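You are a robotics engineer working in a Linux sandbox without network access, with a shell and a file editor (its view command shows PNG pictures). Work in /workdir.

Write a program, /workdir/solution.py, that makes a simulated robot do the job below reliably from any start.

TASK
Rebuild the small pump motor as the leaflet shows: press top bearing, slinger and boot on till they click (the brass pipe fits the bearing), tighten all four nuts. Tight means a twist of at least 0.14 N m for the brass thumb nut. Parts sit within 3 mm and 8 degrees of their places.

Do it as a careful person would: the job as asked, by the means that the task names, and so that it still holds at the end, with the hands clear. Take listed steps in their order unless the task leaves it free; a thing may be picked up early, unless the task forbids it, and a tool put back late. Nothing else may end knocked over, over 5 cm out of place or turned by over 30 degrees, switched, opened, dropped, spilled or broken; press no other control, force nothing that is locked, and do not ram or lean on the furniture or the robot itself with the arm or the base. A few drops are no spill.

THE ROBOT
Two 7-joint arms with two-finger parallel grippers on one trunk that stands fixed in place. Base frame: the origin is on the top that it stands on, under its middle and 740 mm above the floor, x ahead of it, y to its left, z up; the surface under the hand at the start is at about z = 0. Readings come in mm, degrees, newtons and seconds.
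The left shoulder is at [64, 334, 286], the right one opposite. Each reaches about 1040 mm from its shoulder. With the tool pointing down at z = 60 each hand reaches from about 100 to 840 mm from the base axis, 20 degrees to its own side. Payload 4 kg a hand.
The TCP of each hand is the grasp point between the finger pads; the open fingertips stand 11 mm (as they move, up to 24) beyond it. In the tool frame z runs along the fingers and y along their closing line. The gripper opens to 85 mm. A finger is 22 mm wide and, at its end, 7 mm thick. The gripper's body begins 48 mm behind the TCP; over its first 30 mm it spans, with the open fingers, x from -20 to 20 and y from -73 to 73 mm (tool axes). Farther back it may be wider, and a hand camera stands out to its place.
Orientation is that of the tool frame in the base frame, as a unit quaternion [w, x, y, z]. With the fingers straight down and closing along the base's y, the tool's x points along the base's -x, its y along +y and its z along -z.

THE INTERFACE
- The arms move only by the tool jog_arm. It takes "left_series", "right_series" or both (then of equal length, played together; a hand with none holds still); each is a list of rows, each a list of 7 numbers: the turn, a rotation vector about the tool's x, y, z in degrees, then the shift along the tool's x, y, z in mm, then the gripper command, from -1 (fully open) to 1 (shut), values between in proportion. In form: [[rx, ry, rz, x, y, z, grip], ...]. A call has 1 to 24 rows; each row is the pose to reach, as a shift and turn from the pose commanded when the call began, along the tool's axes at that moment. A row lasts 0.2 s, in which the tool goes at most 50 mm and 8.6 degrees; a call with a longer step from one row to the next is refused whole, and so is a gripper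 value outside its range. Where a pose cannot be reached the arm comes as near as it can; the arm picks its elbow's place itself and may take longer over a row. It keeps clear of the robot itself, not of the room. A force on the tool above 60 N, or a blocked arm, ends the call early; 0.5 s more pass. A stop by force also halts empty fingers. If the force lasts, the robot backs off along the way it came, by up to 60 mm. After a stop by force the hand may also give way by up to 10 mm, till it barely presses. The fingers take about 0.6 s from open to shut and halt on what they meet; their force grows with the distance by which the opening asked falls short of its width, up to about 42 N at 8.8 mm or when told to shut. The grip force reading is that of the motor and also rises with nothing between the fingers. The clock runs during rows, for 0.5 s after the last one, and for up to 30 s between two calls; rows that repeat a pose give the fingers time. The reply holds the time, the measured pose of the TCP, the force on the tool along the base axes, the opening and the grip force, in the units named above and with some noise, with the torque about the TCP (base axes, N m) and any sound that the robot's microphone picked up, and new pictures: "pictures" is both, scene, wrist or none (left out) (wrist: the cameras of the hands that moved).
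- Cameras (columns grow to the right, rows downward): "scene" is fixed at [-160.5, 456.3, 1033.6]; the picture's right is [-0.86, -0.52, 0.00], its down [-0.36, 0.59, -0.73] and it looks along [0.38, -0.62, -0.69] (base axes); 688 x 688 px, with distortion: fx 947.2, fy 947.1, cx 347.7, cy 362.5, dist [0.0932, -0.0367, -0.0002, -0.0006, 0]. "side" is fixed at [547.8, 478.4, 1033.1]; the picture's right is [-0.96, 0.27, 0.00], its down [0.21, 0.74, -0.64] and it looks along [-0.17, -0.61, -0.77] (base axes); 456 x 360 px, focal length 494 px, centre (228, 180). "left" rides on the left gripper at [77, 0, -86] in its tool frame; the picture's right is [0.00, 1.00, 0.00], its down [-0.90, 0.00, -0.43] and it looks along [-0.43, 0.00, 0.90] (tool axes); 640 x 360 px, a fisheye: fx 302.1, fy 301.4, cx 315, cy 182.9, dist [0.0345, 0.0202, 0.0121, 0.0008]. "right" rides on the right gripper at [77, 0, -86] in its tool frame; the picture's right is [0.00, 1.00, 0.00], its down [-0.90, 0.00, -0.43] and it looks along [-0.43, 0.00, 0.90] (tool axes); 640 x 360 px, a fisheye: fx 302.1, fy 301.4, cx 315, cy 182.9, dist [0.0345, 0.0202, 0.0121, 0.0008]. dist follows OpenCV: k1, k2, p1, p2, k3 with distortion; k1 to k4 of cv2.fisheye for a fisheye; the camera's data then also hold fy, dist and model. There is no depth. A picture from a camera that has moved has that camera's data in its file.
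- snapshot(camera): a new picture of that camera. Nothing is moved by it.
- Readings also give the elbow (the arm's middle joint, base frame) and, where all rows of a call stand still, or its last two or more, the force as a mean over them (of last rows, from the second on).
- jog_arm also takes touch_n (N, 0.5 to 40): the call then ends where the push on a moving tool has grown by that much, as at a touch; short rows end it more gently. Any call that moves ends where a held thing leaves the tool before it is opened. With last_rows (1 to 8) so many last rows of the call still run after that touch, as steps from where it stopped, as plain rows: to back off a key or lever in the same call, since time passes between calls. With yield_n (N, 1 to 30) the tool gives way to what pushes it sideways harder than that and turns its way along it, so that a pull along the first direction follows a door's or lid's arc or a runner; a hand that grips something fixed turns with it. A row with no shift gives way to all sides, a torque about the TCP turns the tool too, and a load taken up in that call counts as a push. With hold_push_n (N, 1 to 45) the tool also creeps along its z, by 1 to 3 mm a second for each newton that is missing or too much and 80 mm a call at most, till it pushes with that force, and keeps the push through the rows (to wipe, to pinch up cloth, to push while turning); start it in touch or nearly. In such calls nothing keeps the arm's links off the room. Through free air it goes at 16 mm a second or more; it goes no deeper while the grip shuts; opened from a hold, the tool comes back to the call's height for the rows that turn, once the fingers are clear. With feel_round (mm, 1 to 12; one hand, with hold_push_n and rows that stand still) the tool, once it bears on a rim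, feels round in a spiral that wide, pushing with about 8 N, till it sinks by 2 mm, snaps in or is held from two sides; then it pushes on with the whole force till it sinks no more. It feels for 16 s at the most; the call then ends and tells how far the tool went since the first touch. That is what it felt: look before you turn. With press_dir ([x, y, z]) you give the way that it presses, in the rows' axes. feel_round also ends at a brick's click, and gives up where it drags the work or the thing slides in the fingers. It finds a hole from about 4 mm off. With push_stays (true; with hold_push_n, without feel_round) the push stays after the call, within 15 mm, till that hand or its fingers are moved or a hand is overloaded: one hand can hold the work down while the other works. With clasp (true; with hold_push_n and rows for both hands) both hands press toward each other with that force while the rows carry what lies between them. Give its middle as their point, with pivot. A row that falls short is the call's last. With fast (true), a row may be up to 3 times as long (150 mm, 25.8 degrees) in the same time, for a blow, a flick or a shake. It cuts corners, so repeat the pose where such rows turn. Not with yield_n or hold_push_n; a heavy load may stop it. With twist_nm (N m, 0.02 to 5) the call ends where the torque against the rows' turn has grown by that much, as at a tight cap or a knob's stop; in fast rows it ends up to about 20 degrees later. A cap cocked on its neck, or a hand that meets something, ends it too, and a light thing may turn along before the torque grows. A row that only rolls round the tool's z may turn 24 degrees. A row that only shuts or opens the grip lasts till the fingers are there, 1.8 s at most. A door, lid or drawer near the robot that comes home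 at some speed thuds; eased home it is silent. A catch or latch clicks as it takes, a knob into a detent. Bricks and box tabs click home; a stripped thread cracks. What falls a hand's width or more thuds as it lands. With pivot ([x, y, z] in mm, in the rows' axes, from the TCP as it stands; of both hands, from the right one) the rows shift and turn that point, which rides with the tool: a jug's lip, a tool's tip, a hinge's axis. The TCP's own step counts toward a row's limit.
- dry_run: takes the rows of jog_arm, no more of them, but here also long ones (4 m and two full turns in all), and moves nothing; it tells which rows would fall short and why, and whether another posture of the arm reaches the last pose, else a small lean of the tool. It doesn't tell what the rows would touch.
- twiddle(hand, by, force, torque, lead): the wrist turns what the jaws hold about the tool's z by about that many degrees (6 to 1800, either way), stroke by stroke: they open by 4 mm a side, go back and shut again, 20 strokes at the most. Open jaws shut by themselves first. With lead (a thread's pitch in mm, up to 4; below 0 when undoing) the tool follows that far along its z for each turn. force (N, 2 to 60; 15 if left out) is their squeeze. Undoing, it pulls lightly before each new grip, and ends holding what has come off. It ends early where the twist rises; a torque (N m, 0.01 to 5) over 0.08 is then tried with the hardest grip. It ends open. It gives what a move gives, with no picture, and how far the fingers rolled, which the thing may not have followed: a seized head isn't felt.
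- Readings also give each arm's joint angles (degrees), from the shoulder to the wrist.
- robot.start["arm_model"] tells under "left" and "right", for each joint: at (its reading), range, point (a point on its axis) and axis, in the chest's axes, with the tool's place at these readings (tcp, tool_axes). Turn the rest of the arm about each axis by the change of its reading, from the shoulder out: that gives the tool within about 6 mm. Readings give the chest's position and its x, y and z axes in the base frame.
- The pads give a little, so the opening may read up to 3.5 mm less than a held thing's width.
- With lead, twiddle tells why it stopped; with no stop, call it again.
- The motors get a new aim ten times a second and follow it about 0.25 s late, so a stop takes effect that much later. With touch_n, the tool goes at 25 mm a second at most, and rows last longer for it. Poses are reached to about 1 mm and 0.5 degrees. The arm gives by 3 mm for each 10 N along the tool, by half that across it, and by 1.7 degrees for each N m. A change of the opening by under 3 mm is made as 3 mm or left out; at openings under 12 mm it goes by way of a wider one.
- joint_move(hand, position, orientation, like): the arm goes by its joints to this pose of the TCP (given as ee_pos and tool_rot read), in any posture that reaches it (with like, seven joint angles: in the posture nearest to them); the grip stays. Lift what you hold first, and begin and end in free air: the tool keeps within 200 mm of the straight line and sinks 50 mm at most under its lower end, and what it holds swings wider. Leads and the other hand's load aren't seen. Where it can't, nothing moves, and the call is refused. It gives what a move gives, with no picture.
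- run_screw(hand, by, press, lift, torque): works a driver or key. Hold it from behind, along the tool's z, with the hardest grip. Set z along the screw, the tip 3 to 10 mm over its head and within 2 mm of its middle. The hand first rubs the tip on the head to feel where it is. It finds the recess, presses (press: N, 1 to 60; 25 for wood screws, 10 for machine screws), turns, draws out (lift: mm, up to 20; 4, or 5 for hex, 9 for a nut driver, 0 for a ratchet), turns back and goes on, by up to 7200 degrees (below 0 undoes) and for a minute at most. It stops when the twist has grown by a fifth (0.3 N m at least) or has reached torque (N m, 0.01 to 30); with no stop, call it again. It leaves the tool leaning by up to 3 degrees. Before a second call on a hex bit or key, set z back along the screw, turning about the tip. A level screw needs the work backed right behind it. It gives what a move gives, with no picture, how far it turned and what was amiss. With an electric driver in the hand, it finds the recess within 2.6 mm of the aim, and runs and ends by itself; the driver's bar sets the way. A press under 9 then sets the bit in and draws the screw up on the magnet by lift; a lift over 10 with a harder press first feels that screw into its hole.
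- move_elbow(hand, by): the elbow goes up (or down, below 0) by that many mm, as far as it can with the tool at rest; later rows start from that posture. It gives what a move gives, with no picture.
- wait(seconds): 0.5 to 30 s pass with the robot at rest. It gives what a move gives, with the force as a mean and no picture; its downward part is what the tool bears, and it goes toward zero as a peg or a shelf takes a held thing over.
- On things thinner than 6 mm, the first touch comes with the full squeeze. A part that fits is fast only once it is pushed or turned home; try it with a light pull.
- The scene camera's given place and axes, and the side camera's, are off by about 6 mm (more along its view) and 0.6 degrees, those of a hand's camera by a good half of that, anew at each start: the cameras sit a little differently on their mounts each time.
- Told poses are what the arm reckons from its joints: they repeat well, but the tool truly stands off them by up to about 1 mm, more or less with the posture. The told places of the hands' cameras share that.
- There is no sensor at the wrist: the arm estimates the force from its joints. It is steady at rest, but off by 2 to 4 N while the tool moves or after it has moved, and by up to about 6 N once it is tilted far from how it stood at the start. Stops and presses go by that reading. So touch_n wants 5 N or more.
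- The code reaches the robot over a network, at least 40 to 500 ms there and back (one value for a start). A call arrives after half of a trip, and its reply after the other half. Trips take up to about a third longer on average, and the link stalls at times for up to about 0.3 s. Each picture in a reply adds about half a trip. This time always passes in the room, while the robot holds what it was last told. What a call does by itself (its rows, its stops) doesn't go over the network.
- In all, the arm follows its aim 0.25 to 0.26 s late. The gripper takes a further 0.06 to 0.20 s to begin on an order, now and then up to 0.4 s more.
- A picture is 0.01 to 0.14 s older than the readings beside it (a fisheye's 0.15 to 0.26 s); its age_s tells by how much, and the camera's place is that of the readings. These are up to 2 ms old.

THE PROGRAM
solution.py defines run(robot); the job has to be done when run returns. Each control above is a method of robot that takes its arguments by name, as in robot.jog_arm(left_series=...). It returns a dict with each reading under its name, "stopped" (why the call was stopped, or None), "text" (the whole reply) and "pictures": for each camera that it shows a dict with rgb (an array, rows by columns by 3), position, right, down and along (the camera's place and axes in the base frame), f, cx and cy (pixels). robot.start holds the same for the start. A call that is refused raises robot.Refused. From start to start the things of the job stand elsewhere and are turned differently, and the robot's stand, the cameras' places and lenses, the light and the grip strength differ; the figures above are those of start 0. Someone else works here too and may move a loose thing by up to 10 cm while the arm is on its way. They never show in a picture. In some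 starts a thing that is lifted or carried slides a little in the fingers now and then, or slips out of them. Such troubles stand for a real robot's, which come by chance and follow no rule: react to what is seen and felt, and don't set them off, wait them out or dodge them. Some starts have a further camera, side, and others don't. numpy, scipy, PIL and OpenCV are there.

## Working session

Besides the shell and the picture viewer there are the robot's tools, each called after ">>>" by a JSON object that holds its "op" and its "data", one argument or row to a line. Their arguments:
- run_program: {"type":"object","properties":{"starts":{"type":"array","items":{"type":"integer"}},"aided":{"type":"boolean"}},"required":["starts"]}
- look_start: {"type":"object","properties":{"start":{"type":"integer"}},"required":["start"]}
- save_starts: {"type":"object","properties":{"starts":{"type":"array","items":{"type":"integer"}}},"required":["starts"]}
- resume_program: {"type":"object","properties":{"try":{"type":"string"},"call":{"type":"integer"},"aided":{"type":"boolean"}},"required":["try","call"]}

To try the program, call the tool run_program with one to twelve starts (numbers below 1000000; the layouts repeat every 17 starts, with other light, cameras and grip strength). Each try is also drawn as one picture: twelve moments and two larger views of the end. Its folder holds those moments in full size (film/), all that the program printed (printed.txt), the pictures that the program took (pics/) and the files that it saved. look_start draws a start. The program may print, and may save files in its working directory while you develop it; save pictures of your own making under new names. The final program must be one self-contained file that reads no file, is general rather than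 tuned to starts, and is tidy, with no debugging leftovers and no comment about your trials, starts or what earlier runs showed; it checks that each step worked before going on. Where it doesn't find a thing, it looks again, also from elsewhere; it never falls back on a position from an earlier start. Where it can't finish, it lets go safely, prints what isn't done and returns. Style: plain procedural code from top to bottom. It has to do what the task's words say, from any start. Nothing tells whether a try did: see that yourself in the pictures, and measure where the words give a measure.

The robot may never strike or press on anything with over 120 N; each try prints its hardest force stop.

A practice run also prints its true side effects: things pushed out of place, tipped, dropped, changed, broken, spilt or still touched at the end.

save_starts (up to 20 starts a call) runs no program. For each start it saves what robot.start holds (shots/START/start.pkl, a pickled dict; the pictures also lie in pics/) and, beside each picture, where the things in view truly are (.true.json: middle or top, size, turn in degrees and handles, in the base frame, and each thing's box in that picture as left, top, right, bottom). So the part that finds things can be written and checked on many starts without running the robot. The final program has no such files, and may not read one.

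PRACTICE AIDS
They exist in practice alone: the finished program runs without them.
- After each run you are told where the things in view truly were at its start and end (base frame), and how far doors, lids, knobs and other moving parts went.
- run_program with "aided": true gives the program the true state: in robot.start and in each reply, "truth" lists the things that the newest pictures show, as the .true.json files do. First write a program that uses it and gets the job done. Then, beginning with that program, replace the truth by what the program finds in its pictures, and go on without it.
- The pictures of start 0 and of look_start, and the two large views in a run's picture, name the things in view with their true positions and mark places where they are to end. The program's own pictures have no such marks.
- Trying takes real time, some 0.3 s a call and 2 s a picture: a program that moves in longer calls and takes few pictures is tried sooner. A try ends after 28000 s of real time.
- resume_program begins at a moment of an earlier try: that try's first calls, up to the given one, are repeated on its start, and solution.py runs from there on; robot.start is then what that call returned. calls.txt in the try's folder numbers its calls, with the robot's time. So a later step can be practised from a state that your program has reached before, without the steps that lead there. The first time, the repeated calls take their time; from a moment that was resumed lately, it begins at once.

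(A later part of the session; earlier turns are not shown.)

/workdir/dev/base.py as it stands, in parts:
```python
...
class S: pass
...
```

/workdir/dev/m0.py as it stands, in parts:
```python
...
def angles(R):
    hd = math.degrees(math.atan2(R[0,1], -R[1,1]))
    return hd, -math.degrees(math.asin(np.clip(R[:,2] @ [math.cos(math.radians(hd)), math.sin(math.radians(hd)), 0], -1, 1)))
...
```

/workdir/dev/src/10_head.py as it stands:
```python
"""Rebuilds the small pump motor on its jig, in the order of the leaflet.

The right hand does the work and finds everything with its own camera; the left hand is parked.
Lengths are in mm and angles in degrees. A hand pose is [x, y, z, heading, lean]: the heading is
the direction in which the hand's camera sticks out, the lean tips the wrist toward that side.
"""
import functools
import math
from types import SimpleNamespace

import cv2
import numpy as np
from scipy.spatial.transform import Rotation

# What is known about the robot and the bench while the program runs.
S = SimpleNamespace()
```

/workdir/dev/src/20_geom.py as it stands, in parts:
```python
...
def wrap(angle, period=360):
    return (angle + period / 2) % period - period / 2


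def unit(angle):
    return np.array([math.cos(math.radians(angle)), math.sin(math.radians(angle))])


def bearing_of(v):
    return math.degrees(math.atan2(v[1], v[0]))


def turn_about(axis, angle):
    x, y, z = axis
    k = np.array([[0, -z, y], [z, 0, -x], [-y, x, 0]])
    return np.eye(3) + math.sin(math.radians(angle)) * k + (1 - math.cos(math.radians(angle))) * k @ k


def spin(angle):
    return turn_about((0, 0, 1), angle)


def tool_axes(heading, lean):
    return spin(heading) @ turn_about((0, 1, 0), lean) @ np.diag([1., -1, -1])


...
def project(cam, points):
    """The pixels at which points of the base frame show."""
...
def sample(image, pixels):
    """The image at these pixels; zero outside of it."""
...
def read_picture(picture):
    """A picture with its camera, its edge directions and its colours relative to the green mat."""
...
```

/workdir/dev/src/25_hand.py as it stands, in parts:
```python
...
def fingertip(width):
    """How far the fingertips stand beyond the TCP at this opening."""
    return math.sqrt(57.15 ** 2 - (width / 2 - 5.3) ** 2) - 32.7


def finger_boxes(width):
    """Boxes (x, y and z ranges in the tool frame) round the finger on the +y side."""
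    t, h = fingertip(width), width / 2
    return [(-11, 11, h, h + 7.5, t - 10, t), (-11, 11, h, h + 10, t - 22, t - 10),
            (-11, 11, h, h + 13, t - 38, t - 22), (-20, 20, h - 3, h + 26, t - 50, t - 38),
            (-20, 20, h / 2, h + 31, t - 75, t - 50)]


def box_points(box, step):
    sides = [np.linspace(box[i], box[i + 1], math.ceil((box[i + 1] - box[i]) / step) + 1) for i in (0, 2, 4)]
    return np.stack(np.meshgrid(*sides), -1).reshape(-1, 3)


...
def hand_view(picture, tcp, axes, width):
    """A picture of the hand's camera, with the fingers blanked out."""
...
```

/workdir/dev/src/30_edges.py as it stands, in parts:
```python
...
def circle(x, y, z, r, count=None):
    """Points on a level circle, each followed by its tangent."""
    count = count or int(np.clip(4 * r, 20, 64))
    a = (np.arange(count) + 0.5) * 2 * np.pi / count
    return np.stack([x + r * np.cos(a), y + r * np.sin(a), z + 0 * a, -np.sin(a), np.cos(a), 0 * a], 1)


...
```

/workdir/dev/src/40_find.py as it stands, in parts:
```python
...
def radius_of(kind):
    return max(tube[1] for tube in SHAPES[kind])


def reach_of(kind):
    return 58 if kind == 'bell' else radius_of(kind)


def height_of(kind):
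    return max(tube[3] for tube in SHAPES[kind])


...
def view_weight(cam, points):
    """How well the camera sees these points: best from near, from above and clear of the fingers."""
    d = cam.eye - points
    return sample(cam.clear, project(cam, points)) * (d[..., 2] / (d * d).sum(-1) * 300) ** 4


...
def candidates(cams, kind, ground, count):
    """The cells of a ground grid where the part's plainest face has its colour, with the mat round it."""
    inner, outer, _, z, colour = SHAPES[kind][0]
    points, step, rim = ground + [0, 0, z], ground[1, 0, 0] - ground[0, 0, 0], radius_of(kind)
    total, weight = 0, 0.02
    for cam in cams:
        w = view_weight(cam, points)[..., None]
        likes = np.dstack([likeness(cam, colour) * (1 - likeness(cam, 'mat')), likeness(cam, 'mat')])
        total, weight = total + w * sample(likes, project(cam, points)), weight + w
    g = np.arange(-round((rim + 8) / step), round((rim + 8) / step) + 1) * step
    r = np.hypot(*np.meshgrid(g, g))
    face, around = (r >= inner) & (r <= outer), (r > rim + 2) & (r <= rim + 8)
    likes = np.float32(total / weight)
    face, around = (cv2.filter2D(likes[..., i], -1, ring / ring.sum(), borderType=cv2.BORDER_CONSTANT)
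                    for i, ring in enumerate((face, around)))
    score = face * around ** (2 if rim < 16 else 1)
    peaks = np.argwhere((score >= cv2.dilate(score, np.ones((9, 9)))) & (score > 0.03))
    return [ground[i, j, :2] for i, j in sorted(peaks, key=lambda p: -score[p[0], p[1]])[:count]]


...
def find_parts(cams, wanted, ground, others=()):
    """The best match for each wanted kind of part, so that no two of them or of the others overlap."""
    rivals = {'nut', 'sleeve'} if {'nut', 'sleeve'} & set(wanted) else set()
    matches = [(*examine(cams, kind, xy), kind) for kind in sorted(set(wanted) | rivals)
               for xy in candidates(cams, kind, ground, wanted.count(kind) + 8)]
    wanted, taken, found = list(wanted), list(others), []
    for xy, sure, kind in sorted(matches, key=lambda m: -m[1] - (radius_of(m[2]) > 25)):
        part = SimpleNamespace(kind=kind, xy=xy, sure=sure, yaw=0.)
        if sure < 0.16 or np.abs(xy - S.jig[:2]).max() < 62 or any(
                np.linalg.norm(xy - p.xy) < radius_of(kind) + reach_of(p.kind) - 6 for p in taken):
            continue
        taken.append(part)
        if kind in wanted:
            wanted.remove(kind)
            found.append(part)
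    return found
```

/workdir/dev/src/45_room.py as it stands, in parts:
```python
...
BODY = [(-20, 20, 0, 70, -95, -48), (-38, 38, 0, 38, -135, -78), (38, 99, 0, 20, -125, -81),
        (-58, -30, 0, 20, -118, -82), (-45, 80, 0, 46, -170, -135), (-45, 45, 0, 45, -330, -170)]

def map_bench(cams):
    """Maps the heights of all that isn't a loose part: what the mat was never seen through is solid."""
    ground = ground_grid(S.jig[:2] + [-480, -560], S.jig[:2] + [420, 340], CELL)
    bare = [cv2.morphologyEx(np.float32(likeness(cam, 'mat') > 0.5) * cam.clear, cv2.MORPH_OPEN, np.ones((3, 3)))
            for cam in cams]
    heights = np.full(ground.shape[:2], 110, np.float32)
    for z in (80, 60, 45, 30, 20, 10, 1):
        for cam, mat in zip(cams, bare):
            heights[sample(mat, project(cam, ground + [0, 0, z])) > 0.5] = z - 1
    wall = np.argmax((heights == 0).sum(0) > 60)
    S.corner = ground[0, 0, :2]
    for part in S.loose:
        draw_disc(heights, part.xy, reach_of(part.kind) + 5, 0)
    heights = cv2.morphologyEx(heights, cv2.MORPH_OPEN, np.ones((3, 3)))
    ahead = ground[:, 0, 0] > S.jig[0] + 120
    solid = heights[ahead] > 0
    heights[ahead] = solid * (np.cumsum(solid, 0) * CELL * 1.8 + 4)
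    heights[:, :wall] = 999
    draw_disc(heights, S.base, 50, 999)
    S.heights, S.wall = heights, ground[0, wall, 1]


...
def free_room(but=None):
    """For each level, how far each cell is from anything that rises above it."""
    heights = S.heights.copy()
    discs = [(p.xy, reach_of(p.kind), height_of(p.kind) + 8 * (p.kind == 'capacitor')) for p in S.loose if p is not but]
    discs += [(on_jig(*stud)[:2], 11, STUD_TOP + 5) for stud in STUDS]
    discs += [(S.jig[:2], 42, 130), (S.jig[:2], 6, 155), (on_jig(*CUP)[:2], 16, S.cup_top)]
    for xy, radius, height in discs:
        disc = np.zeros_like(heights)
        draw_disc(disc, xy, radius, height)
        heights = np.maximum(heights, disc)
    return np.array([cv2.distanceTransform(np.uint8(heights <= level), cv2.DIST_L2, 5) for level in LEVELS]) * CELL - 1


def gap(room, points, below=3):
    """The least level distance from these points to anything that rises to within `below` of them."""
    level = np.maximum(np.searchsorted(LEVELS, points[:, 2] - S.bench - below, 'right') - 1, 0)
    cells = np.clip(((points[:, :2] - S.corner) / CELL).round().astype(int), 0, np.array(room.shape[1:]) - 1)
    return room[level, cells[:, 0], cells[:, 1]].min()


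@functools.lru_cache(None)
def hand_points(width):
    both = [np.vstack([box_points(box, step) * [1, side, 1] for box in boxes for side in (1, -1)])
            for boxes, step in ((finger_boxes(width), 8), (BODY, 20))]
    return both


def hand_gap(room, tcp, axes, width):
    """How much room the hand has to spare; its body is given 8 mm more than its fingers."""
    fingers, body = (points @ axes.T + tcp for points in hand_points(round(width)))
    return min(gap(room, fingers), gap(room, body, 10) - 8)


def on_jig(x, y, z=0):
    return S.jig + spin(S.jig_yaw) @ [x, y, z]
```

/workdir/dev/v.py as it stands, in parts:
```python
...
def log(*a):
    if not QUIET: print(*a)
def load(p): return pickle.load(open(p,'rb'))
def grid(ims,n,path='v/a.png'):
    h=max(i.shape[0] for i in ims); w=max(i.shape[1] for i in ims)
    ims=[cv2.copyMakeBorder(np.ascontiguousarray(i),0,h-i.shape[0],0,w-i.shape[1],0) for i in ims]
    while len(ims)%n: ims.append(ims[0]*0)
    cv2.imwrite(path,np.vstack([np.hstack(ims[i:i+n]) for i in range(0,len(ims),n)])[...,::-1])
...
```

```bash
cd /workdir; python3 - <<'E'
p='dev/src/40_find.py'; s=open(p).read()
s=s.replace("w = view_weight(cam, points)[..., None]","w = view_weight(cam, points)[..., None] ** 0.5")
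s=s.replace("wanted.count(kind) + 8","wanted.count(kind) + 20").replace("(2 if rim < 16 else 1)","(2 if kind == 'spacer' else 1)")
open(p,'w').write(s)
E
python3 dev/t10.py
```

```text
start 0 20 of 20 [('capacitor', 0.41), ('rotor', 0.39), ('boot', 0.35)]
  wall -488.0 7.4 s
start 3 20 of 20 [('nut', 0.49), ('boot', 0.46), ('rotor', 0.36)]
  wall -488.0 6.1 s
start 4 20 of 20 [('slinger', 0.4), ('sleeve', 0.39), ('boot', 0.33)]
  wall -489.99999999999994 6.6 s
start 7 20 of 20 [('nut', 0.33), ('rotor', 0.32), ('slinger', 0.3)]
  wall -489.99999999999994 6.0 s
start 9 20 of 20 [('capacitor', 0.4), ('rotor', 0.37), ('spacer', 0.29)]
  wall -488.0 6.4 s
start 12 20 of 20 MISS small stator [348.0, -350.0, 40.0] stator [ 347.15 -347.12] [('spacer', 0.33), ('sleeve', 0.27), ('spring', 0.24)]
  wall -492.0 6.0 s
start 13 20 of 20 [('spacer', 0.34), ('spacer', 0.31), ('spring', 0.3)]
  wall -490.0 5.8 s
start 14 20 of 20 [('nut', 0.35), ('capacitor', 0.35), ('bearing', 0.31)]
  wall -490.00000000000006 5.4 s
start 15 20 of 20 [('slinger', 0.36), ('nut', 0.34), ('spring', 0.31)]
  wall -490.0 5.5 s
```

```bash
cd /workdir; ls runs/007_start0/pics | head -8; cat runs/007_start0/pics/$(ls runs/007_start0/pics | grep json | sed -n 6p); df -h /workdir | tail -1; du -sh runs; grep -h "dry\|reach" -r runs/00[2-4]*/printed.txt | head -8 | cut -c1-600; python3 - <<'E'
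import pickle
st=pickle.load(open('/workdir/shots/0/start.pkl','rb')); print(st['text'][:1500]); print({k:v for k,v in st['pictures']['right'].items() if k!='rgb'})
E
```

```text
000_left.json
000_left.png
000_right.json
000_right.png
000_scene.json
000_scene.png
000_side.json
000_side.png
{"position": [461.6, -229.4, 376.7], "right": [-0.0012, -1.0, 0.0018], "down": [-0.9028, 0.0019, 0.4302], "along": [-0.4302, -0.0012, -0.9028], "f": 302.1, "cx": 315.0, "cy": 182.9, "fy": 301.4, "dist": [0.0345, 0.0202, 0.0121, 0.0008], "model": "fisheye", "age_s": 0.235}/dev/vda        252G  1.7G   80G   3% /
271M	runs
time_s: 0.0
left_ee_pos: [456.0, -57.8, 392.2]
left_tool_rot: [0.0, 0.0, 1.0, 0.0]
left_ft_force: [0.0, 0.0, 0.0]
left_ft_torque: [0.0, 0.0, 0.0]
left_width: 85.2
left_grip_force: 0.0
left_joint angles: [47.2, 36.3, 8.1, 39.6, -4.9, 104.3, 138.1]
left_elbow: [234.1, 151.1, 624.2]
right_ee_pos: [357.7, -515.2, 362.0]
right_tool_rot: [0.0, 0.0, 1.0, 0.0]
right_ft_force: [0.0, 0.0, 0.0]
right_ft_torque: [0.0, 0.0, 0.0]
right_width: 85.2
right_grip_force: 0.0
right_joint angles: [-5.3, 4.9, 29.9, 91.7, -2.5, 84.0, -144.7]
right_elbow: [98.9, -340.1, 705.1]
chest position: [-0.1, -0.1, 285.6]
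chest axes: [[1.0, 0.0, 0.0], [0.0, 1.0, 0.0], [0.0, 0.0, 1.0]]
{'position': array([ 280.8, -514.3,  449. ]), 'right': array([7.e-04, 1.e+00, 1.e-04]), 'down': array([ 9.025e-01, -7.000e-04,  4.307e-01]), 'along': array([ 4.307e-01, -2.000e-04, -9.025e-01]), 'f': 302.1, 'cx': 315.0, 'cy': 182.9, 'fy': 301.4, 'dist': array([0.0345, 0.0202, 0.0121, 0.0008]), 'model': 'fisheye', 'age_s': 0.239}
```

```bash
cd /workdir; grep -n "dry" dev/e*.py | head; grep -h -i "short\|reach" runs/00[2-5]*/*.txt | head -8 | cut -c1-700; cat runs/00[3-4]*/printed.txt | head -30 | cut -c1-400
```

```text
dev/e3.py:27:        d=robot.dry_run(right_series=[row('right',tgt,R,0.)])
dev/e3.py:31:        d=robot.dry_run(left_series=[row('left',tgt,R,0.)])
[260, -330, 25] 180 0 [ 0.  0. -1.] (array([ -0.36,  28.77,   0.  , 144.  ,   0.6 ,  -0.51,  -0.25]), np.float64(0.27878073067026227)) right hand would fall short: row 1 (row 1: joint 4 at its end (1 is at the shoulder); short by 54.0 mm and 0.0 degrees; no clear posture reaches the last pose from here; it does with the tool turned by [-11.0, 11.0, 0.0] degrees about the base axes) ['stopped', 'text', 'right hand would fall short', 'pictures']
[290, -330, 25] 180 0 [ 0.  0. -1.] (array([ -0.37,  30.31,  -0.08, 144.  ,   0.62,   3.23,  -0.33]), np.float64(0.08881845372874977)) every row is in reach ['stopped', 'text', 'every row is in reach', 'pictures']
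[310, -330, 25] 180 0 [ 0.  0. -1.] (array([ -0.34,  30.84,  -0.07, 142.88,   0.28,   6.28,  -0.  ]), np.float64(6.940813931066708e-07)) every row is in reach ['stopped', 'text', 'every row is in reach', 'pictures']
[200, -330, 25] 180 0 [ 0.  0. -1.] (array([ -0.61,  21.04,  -0.12, 144.  ,  -0.67,  -2.96,   1.16]), np.float64(0.62423800568818)) right hand would fall short: row 1 (row 1: joint 4 at its end (1 is at the shoulder); short by 108.0 mm and 0.0 degrees; no clear posture reaches the last pose from here; it does with the tool turned by [-21.0, 21.0, 0.0] degrees about the base axes) ['stopped', 'text', 'right hand would fall short', 'pictures']
[200, -330, 25] 180 -20 [-0.34  0.   -0.94] (array([ -0.32,  35.04,  -0.03, 144.  ,   0.31,  20.79,  -0.03]), np.float64(0.0057274694735842974)) every row is in reach ['stopped', 'text', 'every row is in reach', 'pictures']
[160, -330, 25] 180 -30 [-0.5   0.   -0.87] (array([ -0.27,  40.22,   0.01, 142.85,   0.28,  26.92,  -0.01]), np.float64(4.7732671386282274e-08)) every row is in reach ['stopped', 'text', 'every row is in reach', 'pictures']
[137, -330, 25] 180 -35 [-0.57  0.   -0.82] (array([ -0.26,  43.48,   0.03, 142.9 ,   0.29,  28.62,  -0.02]), np.float64(1.0014608392339142e-07)) every row is in reach ['stopped', 'text', 'every row is in reach', 'pictures']
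[137, -330, 25] 180 -45 [-0.71  0.   -0.71] (array([ -0.17,  49.8 ,   0.1 , 134.84,   0.16,  40.35,   0.09]), np.float64(2.9186485411022053e-07)) every row is in reach ['stopped', 'text', 'every row is in reach', 'pictures']
[ 410. -220.  239.] 16 None
[ 315. -220.  231.] 16 None
[ 314. -220.  208.] 16 None
[ 338. -170.  208.] 16 None
[ 391. -155.  208.] 16 None
[ 224. -194.  152.] 16 None
[ 227. -197.   85.] 16 None
[ 213. -420.  188.] 16 None
[ 185. -574.  139.] 16 None
[ 376. -579.  175.] 16 None
[ 433. -494.  112.] 16 stopped in row 8 (right hand): the arm was blocked (hand on something outside); the commanded pose is now the measured one
[ 407. -180.  166.] 16 None
[{'name': 'wave spring', 'centre': [403.0, -115.0, 4.0], 'size': [29.0, 29.0, 8.0], 'yaw': -149.0, 'tilt': 0, 'foot_top_z': [0.0, 8.0]}, {'name': 'small ball bearing', 'centre': [256.0, -699.0, 5.0], 'size': [30.0, 30.0, 9.0], 'yaw': 163.0, 'tilt': 0, 'foot_top_z': [0.0, 9.0]}, {'name': 'small stator', 'centre': [204.0, -450.0, 40.0], 'size': [83.0, 83.0, 80.0], 'yaw': 2.0, 'tilt': 0, 'foot_top_z'
```

```bash
cd /workdir; cat >> dev/src/15_parts.py <<'E'

# Where each part is held: its radius there, the fingertips' height, and the height of what lies under them.
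GRIPS = {
    'spring': (14.5, 3, 0), 'bearing': (15, 4, 0), 'stator': (41, 56, 0), 'rotor': (5, 102, 49),
    'fan': (8.8, 21.5, 19.5), 'sleeve': (7.8, 3, 0), 'bell': (20, 20, 15), 'spacer': (7, 2.5, 0),
    'nut': (10.7, 4.5, 0), 'slinger': (8.5, 3.5, 2), 'capacitor': (12.5, 36, 0), 'boot': (15.3, 6, 0),
    'pipe': (10.2, 48, 0),
}
E
cat > dev/src/50_arm.py <<'E'

# ---------------------------------------------------------------- moving the arm

class Trouble(Exception):
    """A step that could not be done."""


def call(control, **arguments):
    S.reply = getattr(S.robot, control)(**arguments)
    note(control, arguments)  #DBG
    return S.reply


def tool(hand='right'):
    w, x, y, z = S.reply[hand + '_tool_rot']
    return np.array(S.reply[hand + '_ee_pos'], float), Rotation.from_quat([x, y, z, w]).as_matrix()


def here():
    tcp, axes = tool()
    heading = bearing_of([-axes[1, 1], axes[0, 1]])
    return np.array([*tcp, heading, -math.degrees(math.asin(axes[:2, 2] @ unit(heading)))])


def raised(pose, by):
    return pose + [0, 0, by, 0, 0]


def opening():
    return S.reply['right_width']


def arm_points(q):
    """The tool's place and axes, and each joint's place and axis, at these joint angles."""
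    turn, shift, points, axes = np.eye(3), np.zeros(3), [], []
    for angle, rest, point, axis in zip(q, S.arm.at, S.arm.points, S.arm.axes):
        points.append(turn @ point + shift)
        axes.append(turn @ axis)
        step = turn_about(axis, angle - rest)
        turn, shift = turn @ step, turn @ (point - step @ point) + shift
    return turn @ S.arm.tcp + shift, turn @ S.arm.tool, np.array(points), np.array(axes)


def posture(pose):
    """Joint angles that reach the pose with the elbow up and off the wall, or None."""
    goal = tool_axes(*pose[3:])
    side = bearing_of((pose[:3] - 310 * goal[:, 2])[:2] - S.base)
    q = np.array([side, 15, 0, 100, 0, 60, wrap(pose[3] - side)])
    for i in range(30):
        tcp, axes, points, joints = arm_points(q)
        error = np.r_[(pose[:3] - tcp) / 300, Rotation.from_matrix(goal @ axes.T).as_rotvec()]
        if np.abs(error).max() < 1e-3 and i > 8:
            return q if points[[3, 5], 1].min() > S.wall + 62 else None
        slope = np.vstack([np.cross(joints, tcp - points).T / 300, joints.T])
        inverse = slope.T @ np.linalg.inv(slope @ slope.T + 1e-3 * np.eye(6))
        upright = np.radians(q) * [0, 0, -0.4 * (i < 8), 0, 0, 0, 0]
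        step = inverse @ (error - slope @ upright) + upright
        q = np.clip(q + np.degrees(step) * min(1, 0.4 / np.abs(step).max()), *(S.arm.range + [2.5, -2.5]).T)
    return None


def rows_to(pose, step, hold):
    """Rows of jog_arm along the straight way to the pose, and some that stay there."""
    tcp, axes = tool()
    way = np.r_[Rotation.from_matrix(axes.T @ tool_axes(*pose[3:])).as_rotvec(degrees=True), (pose[:3] - tcp) @ axes]
    count = min(max(1, math.ceil(np.linalg.norm(way[3:]) / step), math.ceil(np.linalg.norm(way[:3]) / 8)), 24 - hold)
    grip = float(np.clip(1 - S.width / 42.5, -1, 1))
    return [[*(way * min(1, (i + 1) / count)).tolist(), grip] for i in range(count + hold)]


def jog(pose, step=40, hold=0, width=None, pictures='none', **options):
    """Moves straight to the pose. Returns why the move was stopped, or None."""
    if width is not None:
        S.width = width
    return call('jog_arm', right_series=rows_to(pose, step, hold), pictures=pictures, **options)['stopped']


def look(pose, **options):
    """Goes to a pose close by and takes a picture there."""
    stopped = jog(pose, hold=2, pictures='wrist', **options)
    picture = call('snapshot', camera='right')['pictures'] if stopped else S.reply['pictures']
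    keep(picture['right'])  #DBG
    return hand_view(picture['right'], *tool(), opening())


def load_points(tcp, axes):
    """Points round the foot and the top of the held part."""
    if not S.held:
        return np.array([tcp])
    rims = np.vstack([circle(0, 0, z, reach_of(S.held.kind), 12)[:, :3] for z in (0, height_of(S.held.kind))])
    return (rims @ S.held.axes.T + S.held.foot) @ axes.T + tcp


def travel_gap(room, q):
    tcp, axes, points, _ = arm_points(q)
    low = tcp - [0, 0, 12]
    return min(hand_gap(room, low, axes, opening()), gap(room, load_points(low, axes)),
               points[[3, 5], 1].min() - S.wall - 55)


def travel(goal):
    """Goes to a pose in free air by the joints, rising first and turning over the jig where that is needed."""
    room, start = free_room(), here()
    hang = start[2] - min(load_points(*tool())[:, 2].min(), start[2] - 25)
    routes = []
    for floor in (0, 90, 130, 180, 220):
        a, b = (raised(pose, max(0, floor + hang - pose[2])) for pose in (start, goal))
        middle = [*on_jig(-20, -80)[:2], max(a[2], b[2], 180 + hang)]
        routes += [(floor / 100, [a, b]), (4, [a, np.r_[middle, b[3:]], b]), (4, [a, np.r_[middle, a[3:]], b]),
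                   (8, [a, np.r_[middle, a[3], 0], np.r_[middle, b[3], 0], b])]
    best = (-np.inf, None, None)
    for _, route in sorted(routes, key=lambda r: r[0]):
        qs = [np.array(S.reply['right_joint angles']) if route[0][2] == start[2] else posture(route[0])]
        qs += [posture(pose) for pose in route[1:]]
        if all(q is not None for q in qs):
            gaps = [travel_gap(room, a + (b - a) * t) for a, b in zip(qs, qs[1:])
                    for t in np.linspace(0, 1, 3 + int(np.abs(b - a).max() / 2))]
            spare = min(gaps) - min(15, gaps[0] - 2, gaps[-1] - 2) - 50 * (min(gaps) < 0)
            best = max(best, (spare, route, qs), key=lambda b: b[0])
            if spare >= 0:
                break
    spare, route, qs = best
    log('travel', goal, 'spare %.0f' % spare, route and [r[2].round() for r in route])
    if not route:
        raise Trouble('no way leads to where the hand has to go')
    if route[0][2] > start[2]:
        jog(route[0])
    for pose, q in zip(route[1:], qs[1:]):
        x, y, z, w = Rotation.from_matrix(tool_axes(*pose[3:])).as_quat().tolist()
        call('joint_move', hand='right', position=pose[:3].tolist(), orientation=[w, x, y, z], like=q.tolist())
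    if route[-1][2] > goal[2]:
        jog(goal)


def read_arm(start):
    model, chest = start['arm_model']['right'], np.array(start['chest position'])
    axes = np.array(model['axis'], float)
    S.arm = SimpleNamespace(
        at=model['at'], range=np.array(model['range'], float), points=np.array(model['point']) + chest,
        axes=axes / np.linalg.norm(axes, axis=1, keepdims=True), tcp=np.array(model['tcp']) + chest,
        tool=np.array(model['tool_axes'], float).T)
    S.base = S.arm.points[0, :2]
E
cat > dev/src/60_pick.py <<'E'

# ---------------------------------------------------------------- taking parts

def grasp_pose(kind, xy, heading, lean):
    """The pose that holds a part standing at xy; a leaning hand holds it near the fingers' low corner."""
    radius, height, floor = GRIPS[kind]
    across = np.clip(lean / 4, -6, 6)
    height = max(height, floor + 1.5 + (11 - abs(across)) * math.sin(math.radians(abs(lean))))
    tcp = np.array([*xy, S.bench + height]) - tool_axes(heading, lean) @ [across, 0, fingertip(2 * radius)]
    return np.array([*tcp, heading, lean])


def hover_pose(kind, grasp):
    back = height_of(kind) - GRIPS[kind][1] + 32 + (35 if radius_of(kind) > 25 else 0)
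    return grasp - np.r_[tool_axes(*grasp[3:])[:, 2] * back, 0, 0]


def grasps(part, headings=range(0, 360, 10)):
    """Yields the poses and openings with which the part can be taken, the best first."""
    room, options = free_room(but=part), []
    for lean in sorted(range(-45, 46, 5), key=abs):
        for heading in headings:
            pose = grasp_pose(part.kind, part.xy, heading, lean)
            for margin in (6, 3):
                width = min(85, 2 * (GRIPS[part.kind][0] + margin))
                spare = hand_gap(room, pose[:3], tool_axes(heading, lean), width)
                if spare > 1:
                    cost = 30 * (lean != 0) + abs(lean) / 3 + 30 / spare + 10 / margin + abs(wrap(heading)) / 90
                    options.append((cost, pose, width))
                    break
        if lean > 0 or lean == 0:
            ready = [o for o in options if o[0] < 30 + (abs(lean) + 5) / 3 + 3 or lean == 45]
            options = [o for o in options if not any(o is r for r in ready)]
            for _, pose, width in sorted(ready, key=lambda o: o[0]):
                q = posture(pose)
                if q is not None and abs(q[6]) < 165 and posture(hover_pose(part.kind, pose)) is not None:
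                    yield pose, width
E
cat > dev/t11.py <<'E'
exec(open('dev/v.py').read())
ST=load('dev/state007.pkl')
for s in [int(a) for a in sys.argv[1:]] or ST:
    vars(S).update(ST[s]); S.cup_top=32; read_arm(load(f'shots/{s}/start.pkl')); t0=time.time()
    order=['spring','bearing','stator','rotor','fan','sleeve','bearing','pipe','bell']+['spacer']*4+['nut']*4+['slinger','capacitor','boot']
    out=[]
    for k in order:
        p=[p for p in S.loose if p.kind==k][0]
        g=next(grasps(p),None)
        if g is None: out.append('%s NONE %s'%(k,p.xy.round()))
        else:
            sp=hand_gap(free_room(p),g[0][:3],tool_axes(*g[0][3:]),g[1])
            if g[0][4] or sp<4: out.append('%s h%d l%d sp%.0f r%.0f w%.0f'%(k,g[0][3],g[0][4],sp,np.linalg.norm(p.xy-S.base),p.xy[1]-S.wall))
        if k!='pipe': S.loose.remove(p)
    print(s,'%.0fs'%(time.time()-t0),'; '.join(out))
E
python3 dev/t11.py
```

```text
0 7s stator h0 l15 sp87 r188 w270; sleeve h60 l25 sp21 r135 w441; bearing h90 l30 sp7 r417 w21; spacer h290 l10 sp14 r250 w386; spacer NONE [ 465. -252.]; nut NONE [ 480. -190.]; nut h70 l15 sp3 r443 w239; slinger h50 l20 sp15 r166 w491; capacitor h270 l15 sp10 r355 w409; boot h40 l20 sp65 r157 w521
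3 5s spring NONE [460.  68.]; stator h40 l25 sp39 r142 w99; bearing h30 l20 sp76 r166 w245; bell h90 l10 sp15 r325 w63; spacer h310 l0 sp1 r438 w379; nut h170 l-15 sp11 r429 w203; nut h170 l15 sp12 r498 w537; boot h180 l20 sp9 r439 w465
4 6s spring h140 l45 sp3 r267 w528; rotor h0 l10 sp68 r180 w254; fan h90 l30 sp9 r422 w23; sleeve h80 l45 sp9 r92 w409; bearing h50 l30 sp40 r104 w475; pipe h0 l5 sp28 r213 w394; nut h80 l20 sp20 r186 w465; capacitor h350 l20 sp33 r140 w392; boot h270 l20 sp3 r314 w410
7 6s spring h20 l5 sp35 r252 w577; stator h40 l-5 sp33 r224 w169; sleeve h180 l-10 sp3 r475 w233; bearing h310 l20 sp13 r398 w417; bell h90 l0 sp3 r423 w68; spacer NONE [ 266. -227.]; spacer h330 l30 sp13 r137 w452; spacer h140 l15 sp13 r291 w567; nut h0 l10 sp57 r221 w319; nut h230 l-10 sp10 r421 w268; nut h340 l30 sp29 r112 w393; capacitor h50 l15 sp65 r167 w507; boot h320 l-10 sp19 r231 w615
9 4s spring h150 l0 sp3 r574 w597; bearing h90 l5 sp13 r225 w311; rotor h10 l5 sp75 r190 w246; bearing h80 l25 sp11 r405 w35; bell h30 l20 sp27 r152 w94; spacer h40 l15 sp7 r592 w510; spacer h50 l5 sp3 r604 w593; capacitor h0 l-10 sp15 r413 w435; boot h180 l20 sp9 r478 w510
12 7s spring h340 l15 sp28 r182 w257; bearing h10 l5 sp37 r240 w625; rotor h0 l10 sp64 r170 w484; sleeve h350 l10 sp84 r221 w191; spacer h350 l5 sp27 r241 w591; spacer h40 l20 sp67 r164 w552; spacer h340 l30 sp20 r115 w428; slinger h310 l35 sp21 r87 w322
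13 5s stator h60 l25 sp15 r158 w238; fan h40 l10 sp16 r195 w179; sleeve h20 l15 sp20 r368 w458; bell h80 l5 sp9 r247 w68; spacer h70 l15 sp23 r418 w508; spacer h0 l10 sp41 r221 w270; nut h40 l0 sp4 r593 w602; nut h320 l15 sp8 r472 w411; slinger h270 l20 sp7 r426 w405; capacitor h0 l0 sp4 r359 w403
14 8s bearing h80 l20 sp15 r396 w49; rotor h30 l-15 sp34 r153 w293; sleeve h340 l20 sp12 r146 w383; bearing h20 l-5 sp53 r237 w207; spacer h90 l20 sp22 r183 w558; nut h70 l40 sp2 r366 w499; nut h290 l30 sp31 r112 w378; nut h260 l35 sp26 r94 w356; nut h300 l10 sp14 r210 w383; slinger h30 l15 sp68 r180 w605; capacitor h80 l35 sp12 r123 w469; boot NONE [ 230. -317.]
15 8s spring h280 l20 sp25 r158 w297; bearing NONE [ 174. -397.]; stator h0 l10 sp83 r211 w262; sleeve h90 l15 sp7 r357 w251; bearing NONE [ 233. -279.]; pipe h290 l5 sp53 r232 w348; spacer h310 l15 sp15 r352 w406; spacer h310 l10 sp8 r375 w445; spacer h100 l25 sp7 r160 w550; nut h210 l-10 sp3 r448 w231; nut NONE [ 415. -235.]; slinger h50 l30 sp12 r104 w483; capacitor h30 l10 sp73 r197 w618
```

```bash
cd /workdir; python3 - <<'E'
p='dev/src/45_room.py'; s=open(p).read()
s=s.replace("""    heights = cv2.morphologyEx(heights, cv2.MORPH_OPEN, np.ones((3, 3)))
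""","""    x, y = np.moveaxis((ground - S.jig) @ spin(S.jig_yaw), 2, 0)[:2]
    heights[(abs(x) < 80) & (y > -75) & (y < 105)] = 0
    heights = cv2.morphologyEx(heights, cv2.MORPH_OPEN, np.ones((3, 3)))
    heights[(abs(x) < 65) & (abs(y) < 62)] = 11
""")
s=s.replace("[(S.jig[:2], 42, 130), (S.jig[:2], 6, 155), (on_jig(*CUP)[:2], 16, S.cup_top)]","[(S.jig[:2], 42, S.body_top), (S.jig[:2], 6, S.shaft_top), (on_jig(*CUP)[:2], 16, S.cup_top)]")
open(p,'w').write(s)
p='dev/t11.py'; s=open(p).read()
s=s.replace("S.cup_top=32;","S.cup_top=32; S.body_top=27; S.shaft_top=0;").replace("        if k!='pipe'","        if k=='stator': S.body_top=102; S.shaft_top=151\n        if k=='bell': S.body_top=130\n        if k!='pipe'")
open(p,'w').write(s)
E
python3 dev/t10.py >/dev/null; python3 dev/t11.py
```

```text
0 7s stator h0 l15 sp87 r188 w270; sleeve h60 l25 sp21 r135 w441; bearing h90 l30 sp7 r417 w21; spacer h290 l10 sp14 r250 w386; spacer NONE [ 465. -252.]; nut NONE [ 480. -190.]; nut h70 l15 sp3 r443 w239; slinger h50 l20 sp15 r166 w491; capacitor h280 l15 sp18 r355 w409; boot h40 l20 sp65 r157 w521
3 4s spring NONE [460.  68.]; stator h40 l25 sp39 r142 w99; bearing h30 l20 sp76 r166 w245; bell h90 l10 sp15 r325 w63; spacer h310 l0 sp1 r438 w379; nut h170 l-15 sp11 r429 w203; nut h170 l15 sp12 r498 w537; boot h180 l20 sp11 r439 w465
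4 6s spring NONE [ 290. -193.]; rotor h0 l10 sp68 r180 w254; fan h90 l30 sp9 r422 w23; sleeve h80 l45 sp9 r92 w409; bearing h50 l30 sp40 r104 w475; pipe h0 l5 sp28 r213 w394; nut h80 l20 sp20 r186 w465; capacitor h350 l20 sp33 r140 w392; boot h90 l-40 sp11 r314 w410
7 6s spring h20 l5 sp35 r252 w577; stator h40 l-5 sp33 r224 w169; sleeve h180 l-10 sp3 r475 w233; bearing h310 l20 sp13 r398 w417; bell h90 l0 sp3 r423 w68; spacer NONE [ 266. -227.]; spacer h330 l30 sp13 r137 w452; spacer h140 l15 sp13 r291 w567; nut h0 l10 sp57 r221 w319; nut h230 l-10 sp10 r421 w268; nut h340 l30 sp29 r112 w393; capacitor h50 l15 sp65 r167 w507; boot h320 l-10 sp19 r231 w615
9 4s spring h60 l0 sp3 r574 w597; bearing h90 l5 sp13 r225 w311; rotor h10 l5 sp75 r190 w246; bearing h80 l25 sp11 r405 w35; bell h30 l20 sp27 r152 w94; spacer h40 l15 sp7 r592 w510; spacer h50 l5 sp3 r604 w593; capacitor h0 l-10 sp15 r413 w435; boot h180 l20 sp11 r478 w510
12 7s spring h340 l15 sp28 r182 w257; bearing h10 l5 sp37 r240 w625; rotor h0 l10 sp64 r170 w484; sleeve h350 l10 sp84 r221 w191; spacer h350 l5 sp27 r241 w591; spacer h40 l20 sp67 r164 w552; spacer h340 l30 sp20 r115 w428; slinger h310 l35 sp21 r87 w322
13 5s stator h60 l25 sp15 r158 w238; fan h40 l10 sp16 r195 w179; sleeve h20 l15 sp20 r368 w458; bell h80 l5 sp9 r247 w68; spacer h70 l15 sp23 r418 w508; spacer h0 l10 sp41 r221 w270; nut h40 l0 sp4 r593 w602; nut h320 l15 sp8 r472 w411; slinger h270 l20 sp7 r426 w405; capacitor h0 l0 sp4 r359 w403
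14 7s bearing h80 l20 sp15 r396 w49; rotor h30 l-15 sp34 r153 w293; sleeve h340 l20 sp12 r146 w383; bearing h20 l-5 sp53 r237 w207; spacer h90 l20 sp22 r183 w558; nut h40 l15 sp3 r366 w499; nut h290 l30 sp31 r112 w378; nut h260 l35 sp26 r94 w356; nut h300 l10 sp14 r210 w383; slinger h30 l15 sp68 r180 w605; capacitor h80 l35 sp12 r123 w469; boot NONE [ 230. -317.]
15 7s spring h280 l20 sp25 r158 w297; bearing NONE [ 174. -397.]; stator h0 l10 sp83 r211 w262; sleeve h90 l15 sp7 r357 w251; bearing NONE [ 233. -279.]; pipe h300 l5 sp46 r232 w348; spacer h310 l15 sp15 r352 w406; spacer h310 l10 sp8 r375 w445; spacer h100 l25 sp7 r160 w550; nut h210 l-10 sp3 r448 w231; nut NONE [ 415. -235.]; slinger h50 l30 sp12 r104 w483; capacitor h30 l10 sp73 r197 w618
```

```bash
cd /workdir; cat > /tmp/a.py <<'E'
exec(open('dev/v.py').read())
V=[v for v in load('runs/007_start0/views.pkl') if v['tag']=='left']
ims=[]
for v in V:
    cam=read_picture(v); 
    # ortho view in the plane through the tool axis facing the camera
    d=cam.eye-v['tcp']; d=d@v['R']; ax=0 if abs(d[1])>abs(d[0]) else 1
    a,z=np.meshgrid(np.arange(-130,130,0.6),np.arange(-220,40,0.6)); P=np.zeros(a.shape+(3,)); P[...,ax]=a; P[...,2]=z
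    im=sample((255*(v['rgb']/255.)**0.5).astype(np.uint8),project(cam,P@v['R'].T+v['tcp'])).copy()
    for b in finger_boxes(v['width'])+BODY:
        for s in ((1,) if ax==0 else (1,-1)):
            cv2.rectangle(im,(int((s*b[2*ax]+130)/.6),int((b[4]+220)/.6)),(int((s*b[2*ax+1]+130)/.6),int((b[5]+220)/.6)),(255,0,255))
    ims.append(im); print(d)
grid(ims,3)
E
python3 /tmp/a.py
```

```text
[  29.68 -330.82  -98.04]
[330.    30.18 -98.62]
[331.22  29.81 -97.31]
```

View /workdir/v/a.png

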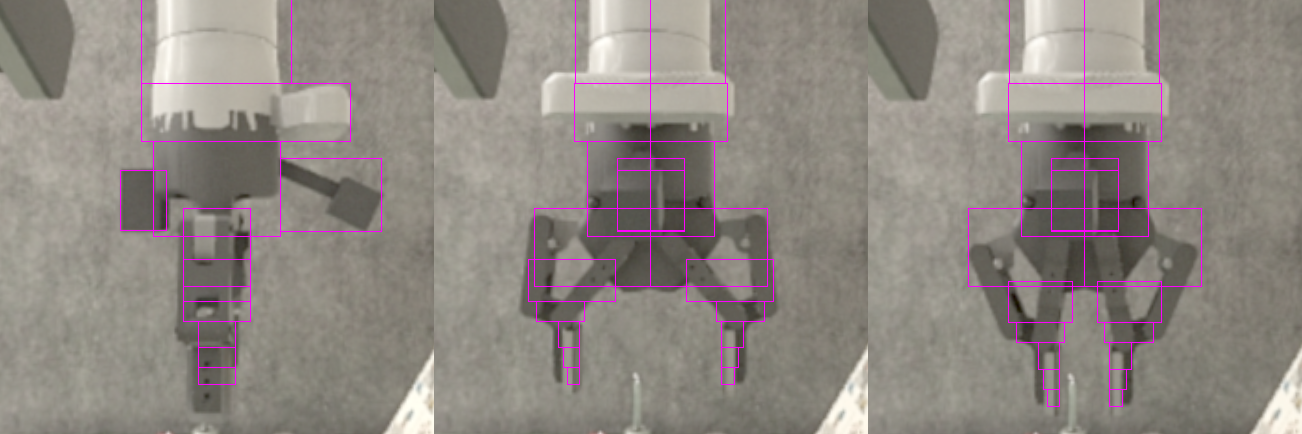

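```bash
cd /workdir; python3 - <<'E'
p='dev/src/45_room.py'; s=open(p).read()
a=s.index('BODY ='); b=s.index('def map_bench')
s=s[:a]+'''BODY = [(-20, 20, 0, 68, -95, -48), (38, 99, 0, 18, -125, -81), (-58, -30, 0, 20, -118, -82), (35, 80, 0, 46, -170, -135)]


'''+s[b:]
a=s.index('@functools.lru_cache'); b=s.index('def on_jig')
s=s[:a]+'''@functools.lru_cache(None)
def hand_points(width):
    """Points on the fingers, and on the rest of the hand and the wrist, in the tool frame."""
    fingers, body = (np.vstack([box_points(box, step) * [1, side, 1] for box in boxes for side in (1, -1)])
                     for boxes, step in ((finger_boxes(width), 8), (BODY, 12)))
    wrist = [circle(0, 0, z, 38 if z > -170 else 45, 24)[:, :3] for z in range(-99, -340, -20)]
    return fingers, np.vstack([body, *wrist])


def hand_gap(room, tcp, axes, width):
    """How much room the hand has to spare; its body is given 4 mm more than its fingers."""
    fingers, body = (points @ axes.T + tcp for points in hand_points(round(width)))
    return min(gap(room, fingers), gap(room, body, 6) - 4, body[:, 2].min() - 12)


'''+s[b:]
s=s.replace("[(on_jig(*stud)[:2], 11, STUD_TOP + 5) for stud in STUDS]","[(on_jig(*stud)[:2], S.stud_radius, STUD_TOP + 2) for stud in STUDS]")
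open(p,'w').write(s)
p='dev/t11.py'; s=open(p).read()
s=s.replace("S.cup_top=32;","S.cup_top=32; S.stud_radius=3;").replace("if k=='bell': S.body_top=130","if k=='bell': S.body_top=130; S.stud_radius=8\n        if k=='nut': S.stud_radius=11")
open(p,'w').write(s)
E
python3 dev/t11.py
```

```text
0 7s stator h0 l15 sp90 r188 w270; sleeve h60 l25 sp21 r135 w441; bearing h90 l30 sp7 r417 w21; spacer h290 l5 sp18 r250 w386; spacer NONE [ 465. -252.]; nut h60 l0 sp4 r443 w529; nut h80 l0 sp3 r443 w239; slinger h50 l20 sp15 r166 w491; boot h30 l20 sp53 r157 w521
3 4s stator h40 l25 sp39 r142 w99; bearing h30 l20 sp54 r166 w245; bell h90 l0 sp3 r325 w63; nut h170 l-10 sp9 r429 w203; nut h120 l0 sp3 r498 w537; boot h170 l15 sp7 r439 w465
4 6s spring h30 l0 sp3 r267 w528; rotor h0 l10 sp73 r180 w254; fan h90 l25 sp7 r422 w23; sleeve h80 l40 sp6 r92 w409; bearing h40 l30 sp35 r104 w475; pipe h10 l5 sp47 r213 w394; nut h60 l15 sp11 r186 w465; capacitor h0 l20 sp30 r140 w392; boot h90 l-40 sp11 r314 w410
7 6s spring h10 l5 sp32 r252 w577; stator h40 l-5 sp33 r224 w169; sleeve h50 l0 sp3 r475 w233; bearing h0 l0 sp3 r398 w417; spacer h100 l45 sp1 r230 w496; spacer h330 l30 sp13 r137 w452; nut h0 l10 sp61 r221 w319; nut h350 l30 sp29 r112 w393; capacitor h40 l15 sp57 r167 w507; boot h320 l-10 sp19 r231 w615
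9 4s bearing h90 l5 sp20 r225 w311; rotor h10 l5 sp80 r190 w246; bearing h90 l20 sp9 r405 w35; bell h30 l20 sp33 r152 w94; spacer h30 l10 sp8 r592 w510; spacer h50 l5 sp3 r604 w593; boot h190 l15 sp7 r478 w510
12 7s spring h340 l15 sp33 r182 w257; bearing h10 l5 sp37 r240 w625; rotor h0 l10 sp68 r170 w484; sleeve h350 l10 sp59 r221 w191; spacer h350 l5 sp37 r241 w591; spacer h40 l20 sp55 r164 w552; spacer h340 l30 sp27 r115 w428; slinger h310 l35 sp21 r87 w322
13 5s stator h60 l25 sp15 r158 w238; fan h40 l10 sp21 r195 w179; sleeve h20 l10 sp20 r368 w458; bell h80 l5 sp13 r247 w68; spacer h80 l10 sp24 r418 w508; spacer h10 l10 sp59 r221 w270; slinger h270 l20 sp7 r426 w405
14 8s bearing h80 l15 sp11 r396 w49; rotor h30 l-15 sp38 r153 w293; sleeve h340 l20 sp12 r146 w383; bearing h20 l-5 sp57 r237 w207; spacer h20 l15 sp16 r183 w558; nut h30 l15 sp3 r366 w499; nut h290 l30 sp35 r112 w378; nut h260 l35 sp25 r94 w356; nut h300 l10 sp18 r210 w383; slinger h30 l15 sp59 r180 w605; capacitor h80 l35 sp18 r123 w469; boot NONE [ 230. -317.]
15 8s spring h280 l20 sp31 r158 w297; bearing h10 l30 sp3 r132 w375; stator h0 l10 sp83 r211 w262; sleeve h270 l-15 sp13 r357 w251; bearing h100 l45 sp1 r180 w493; pipe h0 l5 sp32 r232 w348; spacer h100 l25 sp13 r160 w550; nut h20 l15 sp3 r368 w537; slinger h50 l30 sp17 r104 w483; capacitor h30 l10 sp80 r197 w618
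```

```bash
cd /workdir; cat > /tmp/a.py <<'E'
exec(open('dev/v.py').read())
cal=load('dev/cal007.pkl')
for s in (0,3,13,14):
    S.mount,o,yaw=cal[s]
    cams=[hand_view(v,v['tcp'],v['R'],v['width']) for v in load(f'runs/007_start{s}/views.pkl') if v['tag'] in('survey','calib')]
    best=[]
    for x0 in range(150,190,3):
      for sl in np.arange(40,75,2):
        a,y=np.meshgrid(np.arange(5,70,1.5),np.arange(-150,0,1.5))
        P=np.dstack([o[0]+x0+a*math.cos(math.radians(sl)),o[1]+y,a*math.sin(math.radians(sl))])
        I=[(sample(c.tone[...,0].copy(),project(c,P)),sample(c.clear,project(c,P))>0.9) for c in cams]
        sc=[]
        for i in range(len(I)):
            for j in range(i):
                m=I[i][1]&I[j][1]
                if m.mean()>0.5 and np.linalg.norm(cams[i].eye-cams[j].eye)>50: sc.append(np.corrcoef(I[i][0][m],I[j][0][m])[0,1])
        best.append((np.mean(sc) if sc else 0,x0,sl,len(sc)))
    print(s,sorted(best)[-3:])
E
python3 /tmp/a.py 2>&1 | tail
```

```text
0 [(np.float64(0.8493005642218936), 150, np.int64(58), 10), (np.float64(0.8589365611570642), 156, np.int64(64), 10), (np.float64(0.8640277250954803), 153, np.int64(60), 10)]
3 [(np.float64(0.9391296057560086), 165, np.int64(62), 10), (np.float64(0.9512392642962508), 162, np.int64(58), 10), (np.float64(0.9538368656156078), 165, np.int64(60), 10)]
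13 [(np.float64(0.9256725993402307), 162, np.int64(56), 10), (np.float64(0.9317363948655055), 168, np.int64(64), 10), (np.float64(0.9412728026276452), 165, np.int64(60), 10)]
14 [(np.float64(0.909383930098925), 159, np.int64(64), 10), (np.float64(0.9170704820722229), 159, np.int64(62), 10), (np.float64(0.9274284091732806), 156, np.int64(60), 10)]
```

```bash
cd /workdir; python3 - <<'E'
p='dev/src/60_pick.py'; s=open(p).read()
s=s.replace("across = np.clip(lean / 4, -6, 6)","across = np.clip(lean / 4, -9, 9)")
a=s.index('def grasps')
s=s[:a]+'''def grasps(part, headings=range(0, 360, 5)):
    """Yields the poses and openings with which the part can be taken: upright ones first, then leaning ones."""
    room = free_room(but=part)
    for leans, least in (([0], 2), (range(-60, 46, 5), 0)):
        options = []
        for lean, heading, margin in itertools.product(leans, headings, (6, 3)):
            pose, width = grasp_pose(part.kind, part.xy, heading, lean), min(85, 2 * (GRIPS[part.kind][0] + margin))
            side = (pose[:2] + 310 * math.sin(math.radians(lean)) * unit(heading)) - S.base
            if np.linalg.norm(side) > 200 and abs(wrap(heading - bearing_of(side))) < 170:
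                spare = hand_gap(room, pose[:3], tool_axes(heading, lean), width)
                if spare > least:
                    options.append((abs(lean) / 4 + 40 / spare + 12 / margin + abs(wrap(heading)) / 90, pose, width))
        for _, pose, width in sorted(options, key=lambda o: o[0]):
            if posture(pose) is not None and posture(hover_pose(part.kind, pose)) is not None:
                yield pose, width
'''
open(p,'w').write(s)
E
sed -i 's/^import math$/import itertools\nimport math/' dev/src/10_head.py; python3 dev/t11.py
```

```text
0 7s stator h0 l15 sp90 r188 w270; sleeve h60 l25 sp21 r135 w441; bearing h90 l25 sp5 r417 w21; spacer h290 l5 sp18 r250 w386; spacer NONE [ 465. -252.]; nut h60 l0 sp4 r443 w529; nut h80 l0 sp3 r443 w239; slinger h45 l20 sp15 r166 w491; boot h25 l20 sp50 r157 w521
3 5s stator h45 l25 sp43 r142 w99; bearing h25 l20 sp54 r166 w245; bell h90 l0 sp3 r325 w63; nut h180 l-15 sp15 r429 w203; nut h25 l0 sp3 r498 w537; boot h180 l20 sp11 r439 w465
4 7s spring h30 l0 sp3 r267 w528; rotor h0 l10 sp73 r180 w254; fan h90 l30 sp9 r422 w23; sleeve h265 l-50 sp11 r92 w409; bearing h45 l30 sp37 r104 w475; pipe h10 l5 sp47 r213 w394; nut h240 l-15 sp23 r186 w465; capacitor h355 l20 sp35 r140 w392; boot h85 l-35 sp7 r314 w410
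7 10s spring h15 l5 sp36 r252 w577; stator h35 l-5 sp37 r224 w169; bearing h0 l0 sp3 r398 w417; spacer h275 l-55 sp10 r230 w496; spacer h325 l30 sp15 r137 w452; nut h0 l10 sp61 r221 w319; nut h350 l30 sp29 r112 w393; capacitor h45 l15 sp67 r167 w507; boot h325 l-10 sp20 r231 w615
9 6s bearing h85 l5 sp21 r225 w311; rotor h10 l5 sp80 r190 w246; bearing h85 l25 sp16 r405 w35; bell h30 l20 sp33 r152 w94; spacer h30 l15 sp11 r592 w510; spacer h50 l5 sp3 r604 w593; boot h180 l20 sp11 r478 w510
12 10s spring h345 l15 sp33 r182 w257; bearing h10 l5 sp37 r240 w625; rotor h0 l10 sp68 r170 w484; sleeve h350 l10 sp59 r221 w191; spacer h350 l5 sp37 r241 w591; spacer h35 l20 sp55 r164 w552; spacer h335 l30 sp37 r115 w428; slinger h305 l35 sp20 r87 w322
13 8s stator h55 l25 sp20 r158 w238; fan h40 l10 sp21 r195 w179; sleeve h25 l10 sp21 r368 w458; bell h80 l5 sp13 r247 w68; spacer h80 l10 sp24 r418 w508; spacer h5 l10 sp55 r221 w270; slinger h275 l20 sp7 r426 w405
14 10s bearing h85 l20 sp21 r396 w49; rotor h300 l15 sp60 r153 w293; sleeve h345 l20 sp12 r146 w383; bearing h20 l-5 sp57 r237 w207; spacer h20 l15 sp16 r183 w558; nut h25 l15 sp5 r366 w499; nut h290 l30 sp34 r112 w378; nut h255 l35 sp27 r94 w356; nut h300 l10 sp18 r210 w383; slinger h30 l15 sp59 r180 w605; capacitor h65 l30 sp12 r123 w469; boot h90 l-40 sp5 r171 w456
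15 10s spring h280 l20 sp31 r158 w297; bearing h200 l-30 sp14 r132 w375; stator h0 l10 sp83 r211 w262; sleeve h270 l-15 sp13 r357 w251; bearing h285 l-45 sp5 r180 w493; pipe h40 l5 sp51 r232 w348; spacer h25 l20 sp10 r160 w550; nut h15 l15 sp3 r368 w537; slinger h50 l30 sp16 r104 w483; capacitor h30 l10 sp80 r197 w618
```

```bash
cd /workdir; cat > /tmp/a.py <<'E'
exec(open('dev/v.py').read())
ST=load('dev/state007.pkl'); s=0
vars(S).update(ST[s]); read_arm(load(f'shots/{s}/start.pkl')); S.cup_top=32
p=[p for p in S.loose if np.linalg.norm(p.xy-[465,-252])<5][0]
for name,S.stud_radius,S.body_top,S.shaft_top,alone in [('bare',3,27,0,0),('stator',3,102,151,0),('bell',8,130,151,0),('bell alone',8,130,151,1)]:
    if alone: S.loose=[p]
    room=free_room(p); res=[]
    for l in range(-60,46,5):
        for h in range(0,360,5):
            g=grasp_pose('spacer',p.xy,h,l); ax=tool_axes(h,l); f,b=(q@ax.T+g[:3] for q in hand_points(20))
            res.append((round(float(hand_gap(room,g[:3],ax,20)),1),h,l,round(float(gap(room,f))),round(float(gap(room,b,6)))))
    print(name,sorted(res)[::-1][:5])
E
python3 /tmp/a.py
```

```text
bare [(3.0, 160, 0, 3, 9), (3.0, 160, -5, 3, 8), (2.2, 340, 5, 3, 6), (2.2, 340, 0, 3, 6), (1.4, 180, -25, 5, 5)]
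stator [(2.2, 340, 5, 3, 6), (1.4, 180, -25, 5, 5), (1.0, 335, 5, 1, 10), (1.0, 195, -25, 1, 5), (1.0, 190, -25, 1, 7)]
bell [(-1.0, 320, 15, -1, 5), (-1.0, 315, 15, -1, 6), (-1.0, 310, 20, -1, 5), (-1.0, 310, 15, -1, 5), (-1.0, 225, -35, -1, 6)]
bell alone [(1.0, 280, 45, 1, 13), (1.0, 105, -50, 1, 5), (1.0, 100, -45, 1, 13), (1.0, 100, -50, 1, 9), (-1.0, 320, 15, -1, 5)]
```

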